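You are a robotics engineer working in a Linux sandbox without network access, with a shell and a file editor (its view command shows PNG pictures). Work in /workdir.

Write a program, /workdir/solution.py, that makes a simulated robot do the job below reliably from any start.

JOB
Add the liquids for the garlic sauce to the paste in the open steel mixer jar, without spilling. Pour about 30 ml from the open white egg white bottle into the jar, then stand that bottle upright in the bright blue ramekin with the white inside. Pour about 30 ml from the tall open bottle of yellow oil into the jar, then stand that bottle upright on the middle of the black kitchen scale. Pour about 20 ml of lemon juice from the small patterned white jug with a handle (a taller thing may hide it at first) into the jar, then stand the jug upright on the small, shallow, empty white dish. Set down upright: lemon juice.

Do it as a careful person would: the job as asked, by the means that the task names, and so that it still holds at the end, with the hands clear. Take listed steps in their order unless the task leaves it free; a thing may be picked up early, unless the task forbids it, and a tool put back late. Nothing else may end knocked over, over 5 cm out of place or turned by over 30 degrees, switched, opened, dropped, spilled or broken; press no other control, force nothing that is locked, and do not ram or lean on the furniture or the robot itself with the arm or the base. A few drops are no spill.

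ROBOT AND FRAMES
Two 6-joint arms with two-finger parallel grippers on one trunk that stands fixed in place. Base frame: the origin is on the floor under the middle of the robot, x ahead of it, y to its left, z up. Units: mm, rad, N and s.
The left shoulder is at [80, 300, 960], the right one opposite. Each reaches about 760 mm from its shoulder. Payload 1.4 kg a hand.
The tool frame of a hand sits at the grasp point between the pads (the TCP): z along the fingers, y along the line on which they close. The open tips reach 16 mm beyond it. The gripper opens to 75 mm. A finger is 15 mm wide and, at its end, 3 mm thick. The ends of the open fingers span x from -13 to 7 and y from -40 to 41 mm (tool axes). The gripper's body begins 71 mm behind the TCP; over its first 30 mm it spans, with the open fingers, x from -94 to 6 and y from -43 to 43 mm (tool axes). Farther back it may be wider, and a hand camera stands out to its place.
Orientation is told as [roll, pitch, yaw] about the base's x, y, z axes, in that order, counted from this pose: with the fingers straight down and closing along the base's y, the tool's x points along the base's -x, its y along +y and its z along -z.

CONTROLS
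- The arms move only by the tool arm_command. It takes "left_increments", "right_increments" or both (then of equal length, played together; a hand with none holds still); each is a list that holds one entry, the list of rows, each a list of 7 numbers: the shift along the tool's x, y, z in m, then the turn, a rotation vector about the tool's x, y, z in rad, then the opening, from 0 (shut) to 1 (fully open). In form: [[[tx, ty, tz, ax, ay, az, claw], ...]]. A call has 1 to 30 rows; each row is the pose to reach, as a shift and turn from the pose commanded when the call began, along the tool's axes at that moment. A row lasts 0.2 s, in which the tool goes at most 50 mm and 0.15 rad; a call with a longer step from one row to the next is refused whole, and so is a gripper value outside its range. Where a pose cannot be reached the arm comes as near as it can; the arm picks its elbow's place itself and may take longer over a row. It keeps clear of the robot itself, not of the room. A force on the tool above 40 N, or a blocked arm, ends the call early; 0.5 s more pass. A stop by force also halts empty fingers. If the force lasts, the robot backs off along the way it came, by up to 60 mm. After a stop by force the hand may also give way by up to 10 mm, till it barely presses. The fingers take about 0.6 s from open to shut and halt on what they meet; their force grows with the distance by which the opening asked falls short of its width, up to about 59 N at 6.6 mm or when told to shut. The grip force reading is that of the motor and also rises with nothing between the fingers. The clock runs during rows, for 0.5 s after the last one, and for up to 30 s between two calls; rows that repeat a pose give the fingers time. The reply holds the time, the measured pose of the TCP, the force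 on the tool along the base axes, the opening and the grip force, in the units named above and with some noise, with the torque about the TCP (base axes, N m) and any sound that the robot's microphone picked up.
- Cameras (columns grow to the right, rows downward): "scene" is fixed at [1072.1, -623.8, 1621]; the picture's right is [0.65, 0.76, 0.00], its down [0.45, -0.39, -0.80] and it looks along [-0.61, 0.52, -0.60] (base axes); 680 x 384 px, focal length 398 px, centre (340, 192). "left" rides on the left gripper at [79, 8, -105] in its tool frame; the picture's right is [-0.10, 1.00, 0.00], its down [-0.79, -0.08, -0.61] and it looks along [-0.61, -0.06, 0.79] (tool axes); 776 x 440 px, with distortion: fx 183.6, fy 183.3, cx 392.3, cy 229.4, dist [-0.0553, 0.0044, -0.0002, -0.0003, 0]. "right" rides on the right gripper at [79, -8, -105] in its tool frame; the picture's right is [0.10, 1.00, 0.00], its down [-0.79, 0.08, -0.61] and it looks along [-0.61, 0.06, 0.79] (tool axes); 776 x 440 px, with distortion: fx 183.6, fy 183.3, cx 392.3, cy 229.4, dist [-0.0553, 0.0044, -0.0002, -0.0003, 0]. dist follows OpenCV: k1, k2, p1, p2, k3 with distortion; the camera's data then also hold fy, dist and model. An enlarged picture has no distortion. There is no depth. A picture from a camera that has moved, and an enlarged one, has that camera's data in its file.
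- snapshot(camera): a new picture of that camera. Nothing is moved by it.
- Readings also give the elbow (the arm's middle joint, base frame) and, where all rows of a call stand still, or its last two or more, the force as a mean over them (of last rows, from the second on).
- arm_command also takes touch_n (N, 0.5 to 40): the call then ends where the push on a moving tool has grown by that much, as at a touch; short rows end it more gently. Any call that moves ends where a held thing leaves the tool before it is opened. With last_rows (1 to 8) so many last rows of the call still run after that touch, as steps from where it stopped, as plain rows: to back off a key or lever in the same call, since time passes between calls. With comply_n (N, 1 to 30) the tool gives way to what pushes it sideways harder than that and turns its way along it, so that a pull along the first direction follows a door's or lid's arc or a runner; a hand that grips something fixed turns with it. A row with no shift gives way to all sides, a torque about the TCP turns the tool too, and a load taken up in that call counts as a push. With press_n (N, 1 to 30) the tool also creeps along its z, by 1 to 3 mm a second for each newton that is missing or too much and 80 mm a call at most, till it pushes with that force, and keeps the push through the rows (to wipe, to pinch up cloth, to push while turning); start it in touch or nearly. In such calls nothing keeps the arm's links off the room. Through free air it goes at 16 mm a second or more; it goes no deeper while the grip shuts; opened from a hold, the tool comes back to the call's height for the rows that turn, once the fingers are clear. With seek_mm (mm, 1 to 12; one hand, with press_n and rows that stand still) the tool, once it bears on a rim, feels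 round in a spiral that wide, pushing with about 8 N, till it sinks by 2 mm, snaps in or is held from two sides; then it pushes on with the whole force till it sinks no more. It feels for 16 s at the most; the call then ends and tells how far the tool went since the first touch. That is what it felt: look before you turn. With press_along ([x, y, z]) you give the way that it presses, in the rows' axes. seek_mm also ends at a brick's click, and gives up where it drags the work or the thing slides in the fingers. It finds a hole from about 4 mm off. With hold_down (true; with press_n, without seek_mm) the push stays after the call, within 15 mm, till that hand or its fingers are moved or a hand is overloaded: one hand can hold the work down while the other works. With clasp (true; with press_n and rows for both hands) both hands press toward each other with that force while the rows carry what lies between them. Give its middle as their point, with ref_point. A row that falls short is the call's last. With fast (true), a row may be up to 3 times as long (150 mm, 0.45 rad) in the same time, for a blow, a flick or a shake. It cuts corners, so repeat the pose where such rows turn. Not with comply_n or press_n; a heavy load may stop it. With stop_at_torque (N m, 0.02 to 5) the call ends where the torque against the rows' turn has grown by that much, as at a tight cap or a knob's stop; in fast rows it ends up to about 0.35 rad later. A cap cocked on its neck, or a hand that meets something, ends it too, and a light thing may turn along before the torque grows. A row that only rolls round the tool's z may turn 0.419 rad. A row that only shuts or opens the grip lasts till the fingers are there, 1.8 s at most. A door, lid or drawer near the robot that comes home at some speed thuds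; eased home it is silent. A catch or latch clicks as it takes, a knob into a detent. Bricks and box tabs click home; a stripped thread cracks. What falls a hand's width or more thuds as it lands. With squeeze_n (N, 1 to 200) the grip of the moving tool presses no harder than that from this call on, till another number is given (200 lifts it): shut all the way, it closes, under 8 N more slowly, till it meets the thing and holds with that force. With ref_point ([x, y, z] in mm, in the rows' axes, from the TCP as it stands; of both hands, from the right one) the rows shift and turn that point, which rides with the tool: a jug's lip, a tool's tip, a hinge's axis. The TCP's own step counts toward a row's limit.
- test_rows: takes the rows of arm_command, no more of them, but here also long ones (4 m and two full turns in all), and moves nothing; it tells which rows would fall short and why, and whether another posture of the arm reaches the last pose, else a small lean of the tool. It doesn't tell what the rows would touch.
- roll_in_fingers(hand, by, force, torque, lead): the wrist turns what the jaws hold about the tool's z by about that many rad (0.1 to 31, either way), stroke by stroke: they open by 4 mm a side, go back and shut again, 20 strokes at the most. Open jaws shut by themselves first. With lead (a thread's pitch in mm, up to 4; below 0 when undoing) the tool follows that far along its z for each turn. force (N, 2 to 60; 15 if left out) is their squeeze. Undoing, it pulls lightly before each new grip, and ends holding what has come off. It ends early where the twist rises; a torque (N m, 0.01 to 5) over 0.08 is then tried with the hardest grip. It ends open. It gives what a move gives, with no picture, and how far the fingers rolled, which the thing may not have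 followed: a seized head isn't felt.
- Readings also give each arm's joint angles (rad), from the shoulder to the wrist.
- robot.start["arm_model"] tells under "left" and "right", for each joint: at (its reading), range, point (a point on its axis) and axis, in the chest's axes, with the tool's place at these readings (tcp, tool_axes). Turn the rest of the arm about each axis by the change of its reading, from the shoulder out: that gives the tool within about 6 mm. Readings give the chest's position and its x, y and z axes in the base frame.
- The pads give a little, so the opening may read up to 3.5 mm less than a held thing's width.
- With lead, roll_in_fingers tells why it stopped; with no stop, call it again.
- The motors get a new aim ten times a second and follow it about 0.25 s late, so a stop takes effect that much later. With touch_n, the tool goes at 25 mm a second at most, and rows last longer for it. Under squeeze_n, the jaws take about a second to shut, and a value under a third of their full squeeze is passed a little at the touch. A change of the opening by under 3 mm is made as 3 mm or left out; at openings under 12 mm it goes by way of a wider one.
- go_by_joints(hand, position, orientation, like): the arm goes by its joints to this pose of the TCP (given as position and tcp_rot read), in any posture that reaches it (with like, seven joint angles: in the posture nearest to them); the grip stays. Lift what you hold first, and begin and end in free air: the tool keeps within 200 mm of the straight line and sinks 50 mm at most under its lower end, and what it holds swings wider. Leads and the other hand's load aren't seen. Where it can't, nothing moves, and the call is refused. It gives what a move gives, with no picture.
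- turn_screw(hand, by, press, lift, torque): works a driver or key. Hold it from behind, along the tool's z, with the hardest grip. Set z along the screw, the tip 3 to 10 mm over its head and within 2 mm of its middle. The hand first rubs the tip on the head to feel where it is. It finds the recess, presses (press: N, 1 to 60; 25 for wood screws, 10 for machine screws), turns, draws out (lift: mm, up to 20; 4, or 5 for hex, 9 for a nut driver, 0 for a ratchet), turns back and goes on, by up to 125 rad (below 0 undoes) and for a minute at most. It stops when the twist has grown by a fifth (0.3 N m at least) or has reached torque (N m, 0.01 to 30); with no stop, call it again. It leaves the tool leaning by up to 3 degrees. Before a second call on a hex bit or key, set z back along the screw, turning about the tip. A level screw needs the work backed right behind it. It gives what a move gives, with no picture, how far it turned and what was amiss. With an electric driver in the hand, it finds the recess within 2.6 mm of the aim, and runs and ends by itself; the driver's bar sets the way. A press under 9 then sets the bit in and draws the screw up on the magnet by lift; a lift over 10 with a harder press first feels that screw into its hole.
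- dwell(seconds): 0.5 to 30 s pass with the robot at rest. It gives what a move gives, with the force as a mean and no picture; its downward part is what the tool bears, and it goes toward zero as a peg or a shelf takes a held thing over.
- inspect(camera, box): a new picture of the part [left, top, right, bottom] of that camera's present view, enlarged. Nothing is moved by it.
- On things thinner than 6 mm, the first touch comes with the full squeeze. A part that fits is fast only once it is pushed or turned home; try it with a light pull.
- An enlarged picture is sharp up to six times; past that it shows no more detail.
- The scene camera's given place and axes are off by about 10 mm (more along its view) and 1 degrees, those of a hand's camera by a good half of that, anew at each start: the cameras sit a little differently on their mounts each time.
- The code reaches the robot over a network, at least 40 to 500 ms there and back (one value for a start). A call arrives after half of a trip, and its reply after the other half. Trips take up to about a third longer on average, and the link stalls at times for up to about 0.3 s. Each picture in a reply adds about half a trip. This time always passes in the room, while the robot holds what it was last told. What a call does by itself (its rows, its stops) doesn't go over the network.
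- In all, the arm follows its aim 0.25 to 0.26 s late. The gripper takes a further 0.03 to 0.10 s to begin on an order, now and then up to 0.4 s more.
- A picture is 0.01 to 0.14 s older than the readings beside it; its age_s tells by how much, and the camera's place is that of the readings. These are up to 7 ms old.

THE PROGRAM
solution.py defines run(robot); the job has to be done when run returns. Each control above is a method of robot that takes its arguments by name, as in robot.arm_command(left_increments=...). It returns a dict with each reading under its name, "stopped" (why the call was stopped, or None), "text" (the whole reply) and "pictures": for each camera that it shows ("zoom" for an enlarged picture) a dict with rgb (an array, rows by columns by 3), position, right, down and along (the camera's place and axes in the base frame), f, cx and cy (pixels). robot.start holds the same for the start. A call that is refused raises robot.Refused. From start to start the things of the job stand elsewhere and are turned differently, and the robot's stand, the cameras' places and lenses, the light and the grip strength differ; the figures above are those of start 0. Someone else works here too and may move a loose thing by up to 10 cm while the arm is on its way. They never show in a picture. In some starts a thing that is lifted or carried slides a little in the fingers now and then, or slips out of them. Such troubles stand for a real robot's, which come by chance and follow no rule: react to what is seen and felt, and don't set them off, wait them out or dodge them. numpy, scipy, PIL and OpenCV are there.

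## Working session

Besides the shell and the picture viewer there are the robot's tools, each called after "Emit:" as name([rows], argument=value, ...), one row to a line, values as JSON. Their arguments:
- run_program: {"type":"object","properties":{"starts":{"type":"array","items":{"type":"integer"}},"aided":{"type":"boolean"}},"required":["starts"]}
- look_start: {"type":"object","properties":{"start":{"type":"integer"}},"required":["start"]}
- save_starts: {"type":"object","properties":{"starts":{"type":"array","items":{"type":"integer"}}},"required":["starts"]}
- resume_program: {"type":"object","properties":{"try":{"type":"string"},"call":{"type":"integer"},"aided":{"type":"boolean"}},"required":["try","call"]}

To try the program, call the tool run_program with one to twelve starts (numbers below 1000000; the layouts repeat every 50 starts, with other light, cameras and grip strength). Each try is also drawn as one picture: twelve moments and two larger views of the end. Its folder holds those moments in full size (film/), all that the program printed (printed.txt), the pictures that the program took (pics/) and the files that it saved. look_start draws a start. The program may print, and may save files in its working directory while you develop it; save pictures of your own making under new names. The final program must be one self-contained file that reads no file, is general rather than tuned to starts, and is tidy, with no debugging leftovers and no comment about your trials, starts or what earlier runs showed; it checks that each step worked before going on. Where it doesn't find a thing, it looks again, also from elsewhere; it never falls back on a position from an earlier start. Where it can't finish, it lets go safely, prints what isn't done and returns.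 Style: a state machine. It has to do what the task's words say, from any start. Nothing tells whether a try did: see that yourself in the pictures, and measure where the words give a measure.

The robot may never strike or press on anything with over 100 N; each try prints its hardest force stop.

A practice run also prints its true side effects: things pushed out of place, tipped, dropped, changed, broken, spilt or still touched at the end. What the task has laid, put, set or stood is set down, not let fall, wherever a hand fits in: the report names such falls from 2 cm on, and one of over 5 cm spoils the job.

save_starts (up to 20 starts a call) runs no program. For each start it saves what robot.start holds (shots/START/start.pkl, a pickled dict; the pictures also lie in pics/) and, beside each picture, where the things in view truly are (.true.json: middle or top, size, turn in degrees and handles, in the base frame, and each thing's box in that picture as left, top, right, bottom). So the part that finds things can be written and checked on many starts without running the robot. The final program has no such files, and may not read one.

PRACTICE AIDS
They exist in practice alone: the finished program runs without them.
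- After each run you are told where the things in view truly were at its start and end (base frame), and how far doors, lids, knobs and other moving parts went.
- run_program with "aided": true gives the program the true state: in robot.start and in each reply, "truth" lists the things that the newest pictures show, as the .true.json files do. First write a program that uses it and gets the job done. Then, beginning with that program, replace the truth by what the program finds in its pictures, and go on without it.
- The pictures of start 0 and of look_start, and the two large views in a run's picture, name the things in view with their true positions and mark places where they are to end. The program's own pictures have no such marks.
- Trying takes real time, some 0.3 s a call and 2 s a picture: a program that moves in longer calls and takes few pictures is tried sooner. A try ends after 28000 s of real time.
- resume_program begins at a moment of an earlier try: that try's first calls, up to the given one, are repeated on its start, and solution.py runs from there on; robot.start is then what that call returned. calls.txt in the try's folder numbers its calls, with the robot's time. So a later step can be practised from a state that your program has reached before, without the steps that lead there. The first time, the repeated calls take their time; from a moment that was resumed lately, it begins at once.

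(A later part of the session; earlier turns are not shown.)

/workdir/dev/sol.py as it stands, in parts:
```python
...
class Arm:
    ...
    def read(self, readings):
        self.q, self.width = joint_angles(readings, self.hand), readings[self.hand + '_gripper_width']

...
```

```bash
cd /workdir; cat src/40_world.py; cat dev/expt.py dev/harness.py dev/build.py
```

```text
# ---------------------------------------------------------------- calibration and what stands where

# An arm's errors: six joint offsets, a shift, and its camera's shift and turn on the mount.
ARM_SPREAD = np.r_[np.array([0.7, 0.5, 1.0, 2.5, 2.2, 3.5]) * DEG, [15] * 3, [5] * 3, [0.7 * DEG] * 3]
SCENE_SPREAD = np.r_[[12] * 3, [1.2 * DEG] * 3]
# Scores of a fit that may be, and that surely is, the thing.
LIKELY, SURE = 0.33, 0.42


def joint_angles(readings, hand):
    return np.delete(readings[hand + '_joint angles'], 2)


class Calibration:
    """What the readings miss: the errors of each arm and of the scene camera."""

    def __init__(self, start):
        self.errors = {'left': np.zeros(15), 'right': np.zeros(15), 'scene': np.zeros(6)}
        self.home = {hand: joint_angles(start, hand) for hand in SIDE}
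        self.mount = {hand: inv(forward(hand, self.home[hand])) @ View(start['pictures'][hand], hand, {}).told for hand in SIDE}

    def chain(self, hand, q):
        T, links = chain(hand, q + self.errors[hand][:6])
        return shift(self.errors[hand][6:9]) @ T, links + self.errors[hand][6:9]

    def tool(self, hand, q):
        return self.chain(hand, q)[0]

    def joints(self, hand, T):
        """The readings at which the tool truly is at T, and the angle that they leave to the nearest limit."""
        q, spare = inverse(hand, shift(-self.errors[hand][6:9]) @ T)
        q = q - self.errors[hand][:6]
        return q, np.minimum(spare, np.minimum(inverse(hand, forward(hand, q))[1], room_in_range(q)))

    def camera_in_hand(self, hand):
        return nudged(self.mount[hand], self.errors[hand][9:])

    def camera(self, view):
        if view.camera == 'scene':
            return nudged(view.told, self.errors['scene'])
        return self.tool(view.camera, view.postures[view.camera][0]) @ self.camera_in_hand(view.camera)

    def arm_parts(self, hand, q, opening):
        T, links = self.chain(hand, q)
        return [apply(T, part) for part in hand_parts(hand, opening)] + link_parts(links)

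    def robot_parts(self, view):
        parts = [part for hand, posture in view.postures.items() for part in self.arm_parts(hand, *posture)]
        return [part for part in parts if np.linalg.norm(part - view.eye, axis=1).min() > 25]

    def take_bearings(self, view):
        """Measure how a wide view lies to the room's lines, and where it has its own fingers."""
        view.pose = self.camera(view)
        if view.camera != 'scene':
            q, opening = view.postures[view.camera]
            match = fit(view, finger_outline(opening), self.tool(view.camera, q), np.r_[6, 6, 6, [DEG] * 3], 14)
            view.fingers = match.local[:3, 3] if match.score > 0.55 else None
        view.screen(self.robot_parts(view))
        axes, information = level_with_room(view, (4 if view.camera == 'scene' else 11) * DEG)
        view.level = axes, weight_of(information, [0.2 * DEG] * 3)

    def adjust(self, views, things):
        """Solve for all errors and the things' places at once."""
        def misfit(x):
            self.errors = dict(left=x[:15], right=x[15:30], scene=x[30:36])
            for view in views:
                view.pose = self.camera(view)
            rows = [x[:36] / np.r_[ARM_SPREAD, ARM_SPREAD, SCENE_SPREAD]]
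            rows += [(self.tool(hand, q) - forward(hand, q))[:3, 3] / 5 for hand, q in self.home.items()]
            measured = [view.level[1] @ turn_of(view.pose[:3, :3] @ view.level[0].T) for view in views if view.level]
            measured += [(inv(self.camera_in_hand(view.camera))[:3, 3] - view.fingers) / 0.8
                         for view in views if view.fingers is not None]
            for thing, place in zip(things, x[36:].reshape(-1, 3)):
                measured += list(thing.misfit(place))
            return np.concatenate(rows + [damped(row) for row in measured])

        start = np.concatenate([*self.errors.values(), *(thing.place for thing in things)])
        scale = np.r_[ARM_SPREAD, ARM_SPREAD, SCENE_SPREAD, [10, 10, 0.1] * len(things)]
        x = least_squares(misfit, start, x_scale=scale, ftol=1e-3, max_nfev=20).x
        misfit(x)
        for thing, place in zip(things, x[36:].reshape(-1, 3)):
            thing.pose = standing(place)


def damped(error):
    """An error in standard deviations, scaled so that a gross one weighs little."""
    size = (error ** 2).sum(-1, keepdims=True) / 16 + 1e-9
    return error * np.sqrt(np.log1p(size) / size)


def standing(place):
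    return pose(rot(Z, place[2]), [place[0], place[1], COUNTER])


class Thing:
    def __init__(self, name):
        self.name, self.shape = name, SHAPES[name]
        self.pose, self.matches = None, []

    @property
    def place(self):
        return np.r_[self.pose[:2, 3], azimuth(self.pose[:3, 0])]

    def parts(self):
        return [apply(self.pose, part) for part in self.shape.parts]

    def misfit(self, place):
        errors = difference(np.array([match.pose for match in self.matches]), standing(place))
        return np.einsum('nij,nj->ni', [match.weight for match in self.matches], errors)

    def settle(self, matches):
        """Stand the thing where these matches have it."""
        self.matches = matches
        self.pose = max(matches, key=lambda match: match.score * match.seen).pose
        self.pose = standing(least_squares(lambda place: damped(self.misfit(place)).ravel(), self.place, x_scale=[10, 10, 0.1]).x)


def evidence(shape, matches):
    return sum((match.score - 0.28) * match.seen + 0.2 * min(colour_support(match.view, shape, match.pose[None, :3, 3])[0], 0)
               for match in matches)


class World:
    """The things found so far, and the means to find them."""

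    def __init__(self, start):
        self.calibration = Calibration(start)
        self.things = {name: Thing(name) for name in SHAPES}

    def others(self, *but):
        return [thing for thing in self.things.values() if thing.pose is not None and thing not in but]

    def screen(self, views, thing):
        parts = [part for other in self.others(thing) for part in other.parts()]
        for view in views:
            view.screen(parts + self.calibration.robot_parts(view))

    def candidates(self, thing, views, allowed, blur):
        spread = (ROUGHLY if blur > 1 else CLOSELY) + (0 if thing.shape.round else TURNING)
        for starts in likely_poses(views, thing.shape, allowed, blur, 5):
            matches = [fit(view, thing.shape, start, spread, turned_part=not thing.shape.round) for view, start in zip(views, starts)]
            yield [match for match in matches if match.seen > 0.25]

    def find(self, thing, views, blur=1, near=None, least=0.55):
        """Search the counter, or the part of it near a place, for a thing."""
        self.screen(views, thing)
        allowed = np.ones(WORKTOP.shape[:2], bool) if near is None else np.linalg.norm(WORKTOP - near, axis=2) < 135
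        for other in self.others(thing):
            if other.pose[2, 3] < COUNTER + 25:
                allowed &= np.linalg.norm(WORKTOP[..., :2] - other.pose[:2, 3], axis=2) > 0.7 * (other.shape.span + thing.shape.span)
        matches = max(self.candidates(thing, views, allowed, blur), key=lambda matches: evidence(thing.shape, matches))
        self.note('find', thing.name, evidence(thing.shape, matches), [match.score for match in matches])
        if evidence(thing.shape, matches) < least or max(match.score for match in matches) < SURE:
            return False
        thing.settle([match for match in matches if match.score > LIKELY])
        return True

    def note(self, *words):  # dev
        pass  # dev

    def spot(self, thing, view, spread=NEARBY, reach=10):
        """Fit a thing in one view, close to where it is thought to be."""
        self.screen([view], thing)
        return fit(view, thing.shape, thing.pose, spread + thing.shape.turnable * TURNING, reach)

    def stays(self, thing, views):
        """Whether a thing is where it was, as far as these views tell. If they show it nearby, it is put there."""
        matches = [match for match in (self.spot(thing, view) for view in views) if match.seen > 0.25]
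        self.note('stays', thing.name, evidence(thing.shape, matches), [match.score for match in matches], [match.seen for match in matches])
        if sum((match.score - SURE) * match.seen for match in matches) >= 0:
            return True
        before = thing.pose[:3, 3]
        if not self.find(thing, views, near=before, least=max(0.22, evidence(thing.shape, matches) + 0.1)):
            return max(match.score for match in matches) > LIKELY
        self.refine(thing, views)
        return np.linalg.norm(thing.pose[:2, 3] - before[:2]) < 10

    def refine(self, thing, views):
        """Fit a found thing anew, with its turn."""
        self.screen(views, thing)
        start, shape = thing.pose, thing.shape
        if shape.turnable:
            angles = np.arange(0, 360, 6 if shape.round else 180) * DEG
            centres = {match.view: match.pose[:3, 3] for match in thing.matches}
            support = sum(turn_support(view, shape, pose(start[:3, :3], centres.get(view, start[:3, 3])), angles) for view in views)
            start = start @ pose(rot(Z, angles[np.argmax(support)]))
        matches = [fit(view, shape, start, CLOSELY + shape.turnable * TURNING, 7) for view in views]
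        matches = [match for match in matches if match.seen > 0.25 and match.score > LIKELY]
        if matches:
            thing.settle(matches)


"""Pour experiments with weighing (development only)."""
from harness import *
def read_scale(job,name):
    rig,arm,sc=job.rig,job.arm,job.things['scale']
    d=apply(sc.pose,[-85,0,18]); job.travel(arm,looking_from(arm,d+[-175,0,130],d+[0,0,45]))
    wide=rig.picture(arm.hand); m=job.world.spot(sc,wide); P=m.pose if m.score>LIKELY else sc.pose
    v=rig.enlarged(wide,wide.pixels(apply(P,block((-102,-68),(-36,36),(18,18.1)))))
    g=np.stack(np.meshgrid(np.arange(-66,-106,-.5),np.arange(38,-38,-.5),[18],indexing='ij'),-1)[:,:,0]
    cv2.imwrite(f'{name}.png',remap(v.rgb,v.pixels(apply(P,g)))[...,::-1])
class Expt(Traced):
    which='egg'; cycles=3
    def survey(self):
        n=super().survey()
        VESSELS['egg'].goal=VESSELS['jug'].goal='scale'
        self.errands={k:[] for k in VESSELS}; self.errands[self.which]=['place']
        if self.which=='jug': VESSELS['oil'].goal='dish'; self.errands['oil']=['place']
        self.estimates=[]
        return n
    def look_over(self):
        views=self.scene_views()+[self.rig.picture(hand) for hand in SIDE]
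        for k in {self.thing.name,'jar','scale'}:
            if self.things[k] is not self.arm.held and self.things[k].pose is not None: self.world.stays(self.things[k],views)
    def release(self):
        n=super().release()
        if self.thing.name!=self.which or self.errand: return n
        read_scale(self,f'w{self.weighings}'); self.weighings+=1
        self.estimates.append(round(self.poured[self.which],1)); self.poured[self.which]=0.0
        if self.weighings>self.cycles:
            self.troubles.append(('est',self.estimates[1:])); return None
        self.errands[self.which]=['pour','place']
        return n
"""Development wrapper: logs every call, prints notes, compares with the truth."""
import sys, os, time, pickle, traceback
import sol
from sol import *
from util import true_pose, NAMES
np.set_printoptions(precision=1, suppress=True, linewidth=200)
START=int(os.getcwd().split('start')[-1]) if 'start' in os.getcwd() else 0
def fmt(w):
    if isinstance(w,(float,np.floating)): return f'{w:.2f}'
    if isinstance(w,list): return '['+' '.join(map(fmt,w))+']'
    return str(w)
class Logged:
    def __init__(s,robot):
        s.robot=robot; s.start=robot.start; s.log=[]; s.truth={}; s.Refused=robot.Refused; s.n=0; s.keep('start',{},robot.start)
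    def keep(s,name,kw,r):
        for t in r.get('truth') or []: s.truth[t['name']]=t
        s.log.append(dict(name=name,kw=kw,r={k:(v if k!='pictures' else {c:{a:b for a,b in p.items() if a!='rgb'} for c,p in v.items()}) for k,v in r.items() if k!='text'}))
    def __getattr__(s,name):
        def call(**kw):
            r=getattr(s.robot,name)(**kw); s.n+=1; s.keep(name,kw,r)
            if r.get('stopped'): print(s.n,'   STOPPED',r['stopped'])
            for k in r:
                if 'out of reach' in k or 'short' in k: print(s.n,'   REACH',k[:40],str(r[k])[:90])
            return r
        return call
def note_to(L):
    def note(*w): print(f'{L.n:3d}',' '.join(map(fmt,w)),flush=True)
    return note
def compare(job,L):
    known=[t for t in job.world.others() if NAMES.get(t.name) in L.truth]
    if not known: return
    E=np.array([difference(t.pose,true_pose(L.truth,t.name)) for t in known]); m=np.median(E[:,:2],0)
    print('   vs truth: shift',m,' '.join(f'{t.name}{e[:2]-m}'+(f'{e[5]/DEG:.0f}d' if t.shape.turnable else '') for t,e in zip(known,E)),'missing',[t.name for t in job.things.values() if t.pose is None])
class Traced(Job):
    last=None; troubles=()
    def __init__(self,L):
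        super().__init__(L); self.L=L; self.extra=[]; self.troubles=[]; self.weighings=0
    def enter(self,state):
        if state.__name__!=self.last: self.note('STATE',state.__name__,self.rig.time)
        if self.last=='survey': compare(self,self.L)
        self.last=state.__name__
    def trace(self):
        e=sys.exc_info()[1]; self.troubles.append(f'{self.L.n} {self.last}: {str(e)[:70]}')
        if not isinstance(e,Failed): traceback.print_exc(file=sys.stdout)
    def record(self,kind,flow=None):
        rig,w,d=self.rig,self.watch,self.dose; tilt=lean(self.thing.pose)/DEG
        e=dict(kind=kind,name=self.thing.name,n=self.L.n,cycle=self.weighings,t=rig.time,began=rig.began,pause=rig.pause,tilt=tilt,hand=self.arm.hand)
        if kind=='ready':
            v=w.gauge.view; e.update(kind='gauge',pose=v.pose,focal=v.focal,centre=v.centre,lip=w.gauge.lip,jar=shift(w.offset)@self.things['jar'].pose)
        if kind=='shot':
            v,parts=w.last
            e.update(age=v.age,vessel=self.thing.pose.copy(),lip=self.way.lip_at(self.arm.tool)+w.offset,pose=v.pose,focal=v.focal,centre=v.centre,weight=self.arm.weight,q=self.arm.q,parts=[p.astype(np.float32) for p in parts],flow=flow)
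            self.note('   t',rig.time,'cmd',self.tilt,'tilt',tilt,'flow',flow,'model',d.mean(d.flow),'poured',d.mean(d.poured),'fill',d.mean(d.filling),'rows',w.gauge.rows)
        self.extra.append(e)
def main(robot,cls=Traced):
    out=sys.stdout; sys.stdout=open('notes.txt','w',1); L=Logged(robot); t0=time.time(); World.note=staticmethod(note_to(L))
    job=cls(L)
    try: job.run()
    except BaseException as e: traceback.print_exc(file=sys.stdout); print('ERROR',repr(e)[:200],file=out)
    pickle.dump(dict(log=L.log,errors=job.world.calibration.errors,extra=job.extra),open('log.pkl','wb'))
    import resource; print('sim',job.rig.time,'real',round(time.time()-t0),'MB',resource.getrusage(0).ru_maxrss//1024,'poured',{k:round(v) for k,v in job.poured.items()},'left',[k for k,v in job.errands.items() if v],job.troubles,file=out); sys.stdout=out
import glob,sys,re
src=''.join(open(f).read() for f in sorted(glob.glob('/workdir/src/*.py'))).rstrip()+'\n'
open('/workdir/dev/sol.py','w').write(src)
lines=[l for l in src.split('\n') if not l.endswith('# dev') and 'self.note(' not in l]
clean='\n'.join(lines)
clean=re.sub(r'\n{3,}(    )',r'\n\n\1',clean); clean=re.sub(r'\n{4,}','\n\n\n',clean)
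open('/workdir/dev/final.py','w').write(clean)
if len(sys.argv)>1: open('/workdir/solution.py','w').write(clean)
```

```bash
cd /workdir; cat dev/t_fitdose2.py dev/t_feat.py dev/t_dose.py dev/weighed.py dev/t_gauge.py; ls /tmp/*.pkl cache
```

```text
import sys; sys.path.insert(0,'/workdir/dev')
from util import *
from weighed import TRUE
from scipy.optimize import minimize
from scipy.special import gammaln
D=pickle.load(open('/tmp/feat.pkl','rb'))
def meas(a): return np.sqrt(a['wet'].sum(1)*.3).sum()/(a['rows']+15)
def run(P,x,true=None,trace=None):
    k=P['name']; T=np.arange(100,30,-.25); C=capacity(SHAPES[k],VESSELS[k],T)*x['slope']; F=P['frames']
    if 'y' not in F[0]:
        for a in F: a['y']=meas(a)
    i0=max(next(i for i,a in enumerate(F) if a['y']>0.07 and a['tilt']>{'egg':65,'oil':80,'jug':58}[k])-5,1); F=F[i0-1:]
    on=np.interp(-F[min(5,len(F)-1)]['tilt'],-T,C)
    fill,sp,sc=np.ix_(on+np.linspace(-25,45,100)*(0.6 if k=='jug' else 1.3 if k=='oil' else 1),np.linspace(-2,2,5),np.linspace(-2,2,7))
    b=-0.5*(0*sp**2+sc**2)+0*fill; b=b-np.log(np.exp(b).sum()); sp=x['early']*(sp+2)/4; sc=np.exp(x['ssc']*sc)*x['shown']
    poured=0*fill*sp; t=F[0]['t']; H=[(t,F[0]['tilt'])]
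    def until(t1):
        nonlocal t,poured
        ts=np.linspace(t,t1,2+int((t1-t)/0.1))
        for tilt in np.interp(ts[1:]-x['delay'],*np.array(H).T):
            raw=fill-poured-np.interp(-tilt,-T,C); over=np.maximum(raw,0); fl=np.minimum((over/x['head'])**x['power'],4*over)+x['drip']*np.clip((raw+sp)/2,0,1)*np.exp(-poured/x['first']); poured=poured+fl*(ts[1]-ts[0])
        t=t1; return fl
    for f in F[1:]:
        H+=[(f['began']+0.25,H[-1][1]),(f['t']-0.2,f['tilt'])]; q=until(f['t']+min(0.4*f['pause'],0.6)-f['age'])
        noticed=0.02+(0.98-x['miss'])*(1-np.exp(-q/x['q0']))
        if f['y']<0.015: b=b+np.log(1-noticed)
        else:
            e=np.log(f['y']/(sc*(q+x['eps'])**x['gamma']))/x['sigma']; b=b+np.log(noticed)-3*np.log1p(e**2/5)-np.log(x['sigma'])-0.97
    B=P['back']
    if B: H+=[(B['began']+0.25,H[-1][1]),(B['t']-0.2,B['tilt'])]; until(B['t']+1)
    else: until(t+1)
    w=np.exp(b-b.max()); m=(w*poured).sum()/w.sum(); sd=math.sqrt((w*poured**2).sum()/w.sum()-m*m)
    if true is not None: b=b-0.5*((poured-true)/1.5)**2
    return np.log(np.exp(b-b.max()).sum())+b.max(),m,sd
X0={'egg':dict(slope=.89,head=3,power=1.2,delay=.2,shown=.4,gamma=.7,sigma=.45,miss=.07,q0=.4,eps=.1,early=10,drip=.4,first=4,ssc=.2),
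    'jug':dict(slope=.92,head=2.5,power=1.5,delay=.25,shown=.45,gamma=.5,sigma=.5,miss=.07,q0=.3,eps=.1,early=6,drip=.5,first=4,ssc=.25),
    'oil':dict(slope=1,head=7,power=1.8,delay=.3,shown=.25,gamma=.6,sigma=.5,miss=.03,q0=.3,eps=.15,ssp=.3,ssc=.2)}
def report(name,x):
    print(name,{k:round(v,2) for k,v in x.items()}); tot=0
    for key,P in D.items():
        if P['name']==name: l,m,sd=run(P,x,TRUE.get(key)); tot+=l; print(f'   {key} {TRUE.get(key)} {m:.1f}+-{sd:.1f}',end=';')
    print('\n   ll',round(tot,1),flush=True)
if __name__=='__main__':
    for name in sys.argv[1].split(','):
        x0=X0[name]; free=sys.argv[2].split(','); report(name,x0)
        def xs(z): return {**x0,**{k:x0[k]*math.exp(v) for k,v in zip(free,z)}}
        def cost(z): return -sum(run(P,xs(z),TRUE.get(key))[0] for key,P in D.items() if P['name']==name)+0.5*sum((v/(0.08 if k=='slope' else 0.6))**2 for k,v in zip(free,z))
        r=minimize(cost,np.zeros(len(free)),method='L-BFGS-B',options=dict(maxiter=25,eps=1e-3)); report(name,xs(r.x))
from t_gauge import *
from weighed import TRUE
out={}
keys=set(TRUE)|{'021_start10_0','021_start10_1','021_start28_0','021_start28_1','021_start2_0','022_start100_0','023_start5_0','023_start5_1','023_start5_2','021_start10_2','021_start28_2'}
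for r in sorted({k.rsplit('_',1)[0] for k in keys}):
    for k,p in enumerate(pours('../runs/'+r)):
        key=f'{r}_{k}'
        if key not in keys: continue
        g=Gauge(view_of(p['d'],p['g']),p['g']['jar'],p['g']['lip'],VESSELS[p['name']].liquid.smear); F=[]
        for e in p['shots']:
            v=view_of(p['d'],e); f=g.flow(v,e['lip'],e['parts'])
            F.append(dict(flow=f,rows=g.rows,wet=g.shown[1].copy(),fall=g.falls+e['lip'][2]-g.lip[2],**{a:e[a] for a in('tilt','t','began','pause','age','n')}))
        out[key]=dict(name=p['name'],frames=F,g={a:p['g'][a] for a in('t','tilt')},back=p['back'])
pickle.dump(out,open('/tmp/feat.pkl','wb'))
from util import *
import glob,sys
from weighed import TRUE
def replay(p,vessel=None,trace=None):
    vessel=vessel or VESSELS[p['name']]; d=Dose(SHAPES[p['name']],vessel,p['g']['t'],p['g']['tilt'])
    for f in p['frames']:
        d.history+=[(f['began']+0.25,d.history[-1][1]),(f['t']-0.2,f['tilt'])]
        d.run_until(f['t']+min(0.4*f['pause'],0.6)-f['age'])
        if f['flow'] is not None: d.see(f['flow'])
        if trace is not None: trace.append((d.mean(d.flow),d.mean(d.poured)))
    b=p['back']
    if b: d.history+=[(b['began']+0.25,d.history[-1][1]),(b['t']-0.2,b['tilt'])]; d.run_until(b['t']+1)
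    m=d.mean(d.poured); return m,math.sqrt(max(d.mean(d.poured**2)-m*m,0)),d
if __name__=='__main__':
  for f in sorted(glob.glob('/workdir/cache/'+(sys.argv[1] if len(sys.argv)>1 else '')+'*.pkl')):
    p=pickle.load(open(f,'rb')); F=p['frames']; k=f[15:-4]
    tot=sum((a['flow'] or 0)*(a['t']-b['t']) for a,b in zip(F[1:],F)); m,sd,d=replay(p)
    first=next((i for i,a in enumerate(F) if (a['flow'] or 0)>0.03),None)
    print(k,p['name'],f'true {TRUE.get(k)} est {m:.1f}+-{sd:.1f} fill {d.mean(d.filling):.0f} sum {tot:.0f} rows {F[-1]["rows"]}', '' if first is None else f'onset {F[first-1]["tilt"]:.1f}/{F[first]["tilt"]:.1f} end {F[-1]["tilt"]:.1f} '+' '.join('-' if a['flow'] is None else f'{a["flow"]:.1f}' for a in F[first:]))
E,O,J=1.03,0.92,1.03
TRUE={k:round(v,1) for k,v in {'020_start3_0':12/J,'020_start3_1':19/J,'022_start3_0':3/J,'020_start51_0':35/E,'020_start51_1':33/E,'022_start2_0':31/O,'022_start2_1':27/O,'022_start2_2':29/O,
'023_start53_0':16/J,'023_start53_1':15/J,'023_start53_3':16/J,'023_start101_0':22/E,'023_start101_1':15/E,'023_start101_2':18/E,
}.items()}
from replay import *
import sys,glob,os
def pours(run):
    d=load(run); out=[]
    for e in d['extra'] or []:
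        if e['kind']=='gauge': out.append(dict(g=e,shots=[],back=None,run=run,d=d,name=e['name']))
        elif e['kind']=='shot': out[-1]['shots'].append(e)
        else: out[-1]['back']=e
    return out
def view_of(d,e):
    P=e['pose']
    return View(dict(rgb=cv2.imread(d['file'][e['n']])[...,::-1].copy(),f=e['focal'][0],cx=e['centre'][0],cy=e['centre'][1],right=P[:3,0],down=P[:3,1],along=P[:3,2],position=P[:3,3]),'left',{})
def regauge(p,ims=None):
    g=Gauge(view_of(p['d'],p['g']),p['g']['jar'],p['g']['lip'],VESSELS[p['name']].liquid.smear); out=[]
    for e in p['shots']:
        v=view_of(p['d'],e); f=g.flow(v,e['lip'],e['parts']); out.append(dict(flow=f,rows=g.rows,**{a:e[a] for a in('tilt','t','began','pause','age','n')}))
        if ims is not None and f is not None:
            im=np.clip(128+g.sharp*1200,0,255).astype(np.uint8); im=np.dstack([im]*3); im[~(g.free&g.mouth)]//=np.array([1,1,2],np.uint8); im[g.shown[1]>0,2]=255
            im=np.vstack([remap(v.rgb,g.pixels)[...,::-1],im])[:,45:195].copy(); cv2.putText(im,f"{e['tilt']:.1f} {f:.1f}",(2,14),0,0.5,(0,255,255),1); ims.append(im)
    return out
if __name__=='__main__':
    if sys.argv[1]=='cache':
        for r in sorted(glob.glob('../runs/'+sys.argv[2]+'*')):
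            if not os.path.exists(r+'/log.pkl'): continue
            for k,p in enumerate(pours(r)):
                if p['shots']: pickle.dump(dict(name=p['name'],frames=regauge(p),back=p['back'],g={a:p['g'][a] for a in('t','tilt')}),open(f'/workdir/cache/{r[8:]}_{k}.pkl','wb'))
    else:
        ims=[]
        for a in sys.argv[3:]:
            r,k,sl=a.split(','); p=pours('../runs/'+r)[int(k)]; i=[]; regauge(p,i); ims+=eval('i[%s]'%sl)
        mont(ims,int(sys.argv[1]),out='../pics/a.png',scale=float(sys.argv[2]))
/tmp/feat.pkl

cache:
020_start3_0.pkl
020_start3_1.pkl
020_start51_0.pkl
020_start51_1.pkl
021_start10_0.pkl
021_start10_1.pkl
021_start10_2.pkl
021_start10_3.pkl
021_start10_4.pkl
021_start28_0.pkl
021_start28_1.pkl
021_start28_2.pkl
021_start2_0.pkl
021_start5_0.pkl
022_start100_0.pkl
022_start2_0.pkl
022_start2_1.pkl
022_start2_2.pkl
022_start3_0.pkl
022_start3_1.pkl
022_start3_2.pkl
022_start6_0.pkl
022_start6_1.pkl
022_start6_2.pkl
023_start101_0.pkl
023_start101_1.pkl
023_start101_2.pkl
023_start53_0.pkl
023_start53_1.pkl
023_start53_3.pkl
023_start5_0.pkl
023_start5_1.pkl
023_start5_2.pkl
```

```bash
cd /workdir/dev; sed -i "s/'oil':dict(slope=1,head=7,power=1.8,delay=.3,shown=.25,gamma=.6,sigma=.5,miss=.03,q0=.3,eps=.15,ssp=.3,ssc=.2)/'oil':dict(slope=1,head=7,power=1.8,delay=.3,shown=.25,gamma=.65,sigma=.45,miss=.03,q0=.28,eps=.14,early=4,drip=.2,first=3,ssc=.2)/" t_fitdose2.py; time python3 t_fitdose2.py oil slope,head,power,shown,gamma,sigma,q0,eps,early,drip,first; cat ../src/30_vision.py | head -120
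```

```text
oil {'slope': 1, 'head': 7, 'power': 1.8, 'delay': 0.3, 'shown': 0.25, 'gamma': 0.65, 'sigma': 0.45, 'miss': 0.03, 'q0': 0.28, 'eps': 0.14, 'early': 4, 'drip': 0.2, 'first': 3, 'ssc': 0.2}
   021_start10_1 None 33.9+-6.6;   021_start28_1 None 39.1+-7.6;   022_start2_0 33.7 32.0+-3.1;   022_start2_1 29.3 26.9+-2.4;   022_start2_2 31.5 25.7+-2.0;   023_start5_1 None 28.0+-3.1;
   ll -152.2
oil {'slope': 1.14, 'head': 5.82, 'power': 0.81, 'delay': 0.3, 'shown': 0.2, 'gamma': 0.63, 'sigma': 0.44, 'miss': 0.03, 'q0': 0.26, 'eps': 0.11, 'early': 3.16, 'drip': 0.19, 'first': 2.87, 'ssc': 0.2}
   021_start10_1 None 41.4+-15.1;   021_start28_1 None 44.9+-11.2;   022_start2_0 33.7 32.4+-3.6;   022_start2_1 29.3 31.4+-1.9;   022_start2_2 31.5 29.1+-1.5;   023_start5_1 None 33.2+-3.7;
   ll -131.1
# ---------------------------------------------------------------- pictures

def remap(image, uv):
    flat = uv.reshape(len(uv), -1, 2).astype(np.float32)
    values = cv2.remap(image, flat, None, cv2.INTER_LINEAR, borderMode=cv2.BORDER_REPLICATE)
    return values.reshape(uv.shape[:-1] + image.shape[2:])


def blurred(image, sigma):
    return cv2.GaussianBlur(image, (0, 0), sigma)


class View:
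    """A picture with the pose of its camera, as told and as corrected, and each arm's joint angles and opening."""

    def __init__(self, picture, camera, postures):
        self.camera, self.postures, self.rgb = camera, postures, np.asarray(picture['rgb'])
        self.level, self.fingers, self.age = None, None, picture.get('age_s', 0.0)
        self.focal = np.array([picture['f'], picture.get('fy') or picture['f']], float)
        self.centre = np.array([picture['cx'], picture['cy']], float)
        self.dist = picture.get('dist')
        axes = np.array([picture['right'], picture['down'], picture['along']]).T
        self.pose = self.told = pose(turn(turn_of(axes)), picture['position'])
        self.size = np.array(self.rgb.shape[1::-1])
        red, green, blue = np.moveaxis(np.log(self.rgb.astype(np.float32) + 24), -1, 0)
        self.tones = np.dstack([(red + green + blue) / 3, red - green, (red + green) / 2 - blue])
        self.kept = {}
        self.screen([])

    @property
    def eye(self):
        return self.pose[:3, 3]

    def distortion(self, x, y):
        k1, k2, p1, p2, k3 = self.dist
        r2 = x * x + y * y
        gain = r2 * (k1 + r2 * (k2 + r2 * k3))
        return np.stack([x * gain + 2 * p1 * x * y + p2 * (r2 + 2 * x * x),
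                         y * gain + 2 * p2 * x * y + p1 * (r2 + 2 * y * y)], -1)

    def pixels_of_local(self, local):
        xy = np.clip(local[..., :2] / np.maximum(local[..., 2:], 1.0), -6, 6)
        if self.dist is not None:
            xy = xy + self.distortion(xy[..., 0], xy[..., 1])
        return self.centre + self.focal * xy

    def pixels(self, points):
        return self.pixels_of_local((points - self.eye) @ self.pose[:3, :3])

    def rays(self, uv):
        """Unit rays through pixels, in the camera's axes."""
        xy = seen = (uv - self.centre) / self.focal
        for _ in range(0 if self.dist is None else 20):
            xy = seen - self.distortion(xy[..., 0], xy[..., 1])
        return unit(np.concatenate([xy, np.ones_like(xy[..., :1])], -1))

    def pixels_per_mm(self, point):
        across = np.linalg.svd((point - self.eye)[None])[2][1:]
        return max(0.1, np.linalg.norm(self.pixels(point + across) - self.pixels(point), axis=1).mean())

    def screen(self, bodies):
        """Note how far the view is free, given the convex bodies that stand in it."""
        self.depth = np.full(self.rgb.shape[:2], np.inf, np.float32)
        bodies = [(points - self.eye) @ self.pose[:3, :3] for points in bodies]
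        for distance, local in sorted(((np.linalg.norm(b.mean(0)), b) for b in bodies), key=lambda pair: -pair[0]):
            ahead = local[local[:, 2] > 0.3 * np.linalg.norm(local, axis=1)]
            if len(ahead) > 2:
                cv2.fillConvexPoly(self.depth, cv2.convexHull(self.pixels_of_local(ahead).astype(np.int32)), float(distance))

    def cell_of(self, uv):
        column, row = np.moveaxis(np.clip(uv + 0.5, 0, self.size - 1).astype(int), -1, 0)
        return row, column

    def shows(self, points, uv=None):
        uv = self.pixels(points) if uv is None else uv
        inside = ((uv > 2) & (uv < self.size - 3)).all(-1)
        return inside & (self.depth[self.cell_of(uv)] > np.linalg.norm(points - self.eye, axis=-1))

    def sample(self, uv, sigma):
        """The tones at these pixels, smoothed."""
        flat, margin = uv.reshape(-1, 2), 3 * sigma + 2
        low = np.clip(flat.min(0) - margin, 0, self.size - 2).astype(int)
        high = np.clip(flat.max(0) + margin, low + 2, self.size).astype(int)
        return remap(blurred(self.tones[low[1]:high[1], low[0]:high[0]], sigma), uv - low)

    def edge_map(self, tolerance, stride):
        """How clearly an edge of each of eight directions passes each pixel, over what clutter would give, in percent."""
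        soft = blurred(self.tones, max(0.7, tolerance / 3)) * np.float32([1, 1.3, 1.3])
        gx, gy = (cv2.Sobel(soft, -1, dx, 1 - dx, scale=0.125) for dx in (1, 0))
        xx, yy, xy = (np.einsum('ijk,ijk->ij', a, b) for a, b in ((gx, gx), (gy, gy), (gx, gy)))
        size, angle = np.sqrt(np.hypot(xx - yy, 2 * xy)), np.arctan2(2 * xy, xx - yy) / 2
        grid = np.dstack(np.meshgrid(*(np.arange(n, dtype=np.float32) for n in self.size)))
        step = np.dstack([np.cos(angle), np.sin(angle)])
        crest = (size >= remap(size, grid + step)) & (size > remap(size, grid - step))
        strength = crest * size ** 2 / (size ** 2 + np.float32(0.014) ** 2)
        layers = []
        for k in range(8):
            layer = strength * np.exp(5 * (np.cos(2 * angle - np.float32(k * math.pi / 4)) - 1))
            near = np.minimum(blurred(layer, tolerance) * (2.5 * tolerance), 1)
            layers.append((near - 0.7 * cv2.blur(near, (int(9 * tolerance),) * 2))[::stride, ::stride])
        return (100 * np.dstack(layers) - 8).astype(np.int8)

    def edge_support(self, points, normals, tolerance):
        grade = int(np.clip(round(math.log(tolerance / 1.3, 1.7)), 0, 3))
        stride = max(grade, 1)
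        if grade not in self.kept:
            self.kept[grade] = self.edge_map(1.3 * 1.7 ** grade, stride)
        uv, layer = self.pixels(points), np.round(azimuth(normals) * 8 / math.pi).astype(int) % 8
        row, column = self.cell_of(uv + (stride - 1) / 2)
        return self.kept[grade][row // stride, column // stride, layer] * self.shows(points, uv) / 100

    def normals(self, points, directions, inwards):
        """The pixels of edge points and the unit normals there, pointing to the cue's side."""
        uv = self.pixels(points)
        tangent = self.pixels(points + 0.5 * directions) - uv
        normal = unit(np.stack([-tangent[..., 1], tangent[..., 0]], -1))
        flip = ((self.pixels(points + 0.5 * inwards) - uv) * normal).sum(-1, keepdims=True) < 0
        return uv, np.where(flip, -normal, normal)


real	0m33.417s
user	0m33.206s
sys	0m2.693s
```

```bash
cd /workdir/dev; cat > /tmp/ed.py <<'E'
import re
s=open('t_fitdose2.py').read()
a=s.index("X0={"); b=s.index("def report")
s=s[:a]+"""X0={'egg':dict(slope=.92,head=4.4,power=1,delay=.2,shown=.37,gamma=1.0,sigma=.4,miss=.05,q0=.7,eps=.06,early=10,drip=.55,first=6,ssc=.2),
    'jug':dict(slope=.9,head=2.9,power=1,delay=.25,shown=.44,gamma=.45,sigma=.5,miss=.05,q0=.34,eps=.08,early=4,drip=.44,first=4.6,ssc=.25),
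    'oil':dict(slope=1.05,head=6.5,power=1,delay=.3,shown=.21,gamma=.63,sigma=.45,miss=.05,q0=.27,eps=.11,early=3,drip=.2,first=3,ssc=.2)}
"""+s[b:]
open('t_fitdose2.py','w').write(s)
E
python3 /tmp/ed.py; (python3 t_fitdose2.py oil,jug head,shown,gamma,q0,early,drip,first > /tmp/a.txt &  python3 t_fitdose2.py egg head,shown,gamma,q0,early,drip,first > /tmp/b.txt; wait); cat /tmp/a.txt /tmp/b.txt
```

```text
oil {'slope': 1.05, 'head': 6.5, 'power': 1, 'delay': 0.3, 'shown': 0.21, 'gamma': 0.63, 'sigma': 0.45, 'miss': 0.05, 'q0': 0.27, 'eps': 0.11, 'early': 3, 'drip': 0.2, 'first': 3, 'ssc': 0.2}
   021_start10_1 None 42.5+-15.1;   021_start28_1 None 44.2+-12.3;   022_start2_0 33.7 31.5+-4.1;   022_start2_1 29.3 29.2+-2.1;   022_start2_2 31.5 27.1+-1.8;   023_start5_1 None 30.7+-3.7;
   ll -135.9
oil {'slope': 1.05, 'head': 7.0, 'power': 1, 'delay': 0.3, 'shown': 0.2, 'gamma': 0.62, 'sigma': 0.45, 'miss': 0.05, 'q0': 0.27, 'eps': 0.11, 'early': 2.87, 'drip': 0.15, 'first': 2.85, 'ssc': 0.2}
   021_start10_1 None 45.4+-15.7;   021_start28_1 None 44.9+-13.1;   022_start2_0 33.7 31.3+-4.2;   022_start2_1 29.3 29.2+-2.2;   022_start2_2 31.5 26.8+-1.8;   023_start5_1 None 30.7+-3.8;
   ll -135.5
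jug {'slope': 0.9, 'head': 2.9, 'power': 1, 'delay': 0.25, 'shown': 0.44, 'gamma': 0.45, 'sigma': 0.5, 'miss': 0.05, 'q0': 0.34, 'eps': 0.08, 'early': 4, 'drip': 0.44, 'first': 4.6, 'ssc': 0.25}
   020_start3_0 11.7 14.6+-2.5;   020_start3_1 18.4 16.7+-2.4;   021_start10_2 None 39.2+-2.8;   021_start28_2 None 39.9+-2.8;   022_start3_0 2.9 1.7+-0.8;   023_start5_2 None 17.2+-1.9;   023_start53_0 15.5 17.2+-1.9;   023_start53_1 14.6 15.0+-1.6;   023_start53_3 15.5 16.2+-1.4;
   ll -205.7
jug {'slope': 0.9, 'head': 3.09, 'power': 1, 'delay': 0.25, 'shown': 0.45, 'gamma': 0.41, 'sigma': 0.5, 'miss': 0.05, 'q0': 0.35, 'eps': 0.08, 'early': 3.51, 'drip': 0.41, 'first': 5.16, 'ssc': 0.25}
   020_start3_0 11.7 14.7+-2.5;   020_start3_1 18.4 16.7+-2.4;   021_start10_2 None 39.1+-2.8;   021_start28_2 None 40.0+-2.8;   022_start3_0 2.9 1.7+-0.8;   023_start5_2 None 17.3+-1.9;   023_start53_0 15.5 17.3+-1.8;   023_start53_1 14.6 15.2+-1.5;   023_start53_3 15.5 16.2+-1.4;
   ll -205.4
egg {'slope': 0.92, 'head': 4.4, 'power': 1, 'delay': 0.2, 'shown': 0.37, 'gamma': 1.0, 'sigma': 0.4, 'miss': 0.05, 'q0': 0.7, 'eps': 0.06, 'early': 10, 'drip': 0.55, 'first': 6, 'ssc': 0.2}
   020_start51_0 34.0 28.4+-2.9;   020_start51_1 32.0 29.0+-2.9;   021_start10_0 None 30.2+-3.8;   021_start2_0 None 21.6+-2.9;   021_start28_0 None 19.4+-2.3;   022_start100_0 None 16.8+-1.9;   023_start101_0 21.4 24.8+-2.4;   023_start101_1 14.6 14.4+-1.2;   023_start101_2 17.5 18.8+-1.3;   023_start5_0 None 22.6+-1.8;
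   ll -187.0
egg {'slope': 0.92, 'head': 4.25, 'power': 1, 'delay': 0.2, 'shown': 0.36, 'gamma': 1.1, 'sigma': 0.4, 'miss': 0.05, 'q0': 0.83, 'eps': 0.06, 'early': 9.65, 'drip': 0.61, 'first': 6.98, 'ssc': 0.2}
   020_start51_0 34.0 28.4+-2.8;   020_start51_1 32.0 29.0+-2.8;   021_start10_0 None 30.2+-3.6;   021_start2_0 None 21.5+-2.6;   021_start28_0 None 19.7+-2.2;   022_start100_0 None 17.2+-1.8;   023_start101_0 21.4 25.1+-2.4;   023_start101_1 14.6 15.1+-1.1;   023_start101_2 17.5 19.4+-1.2;   023_start5_0 None 22.9+-1.7;
   ll -185.0
```

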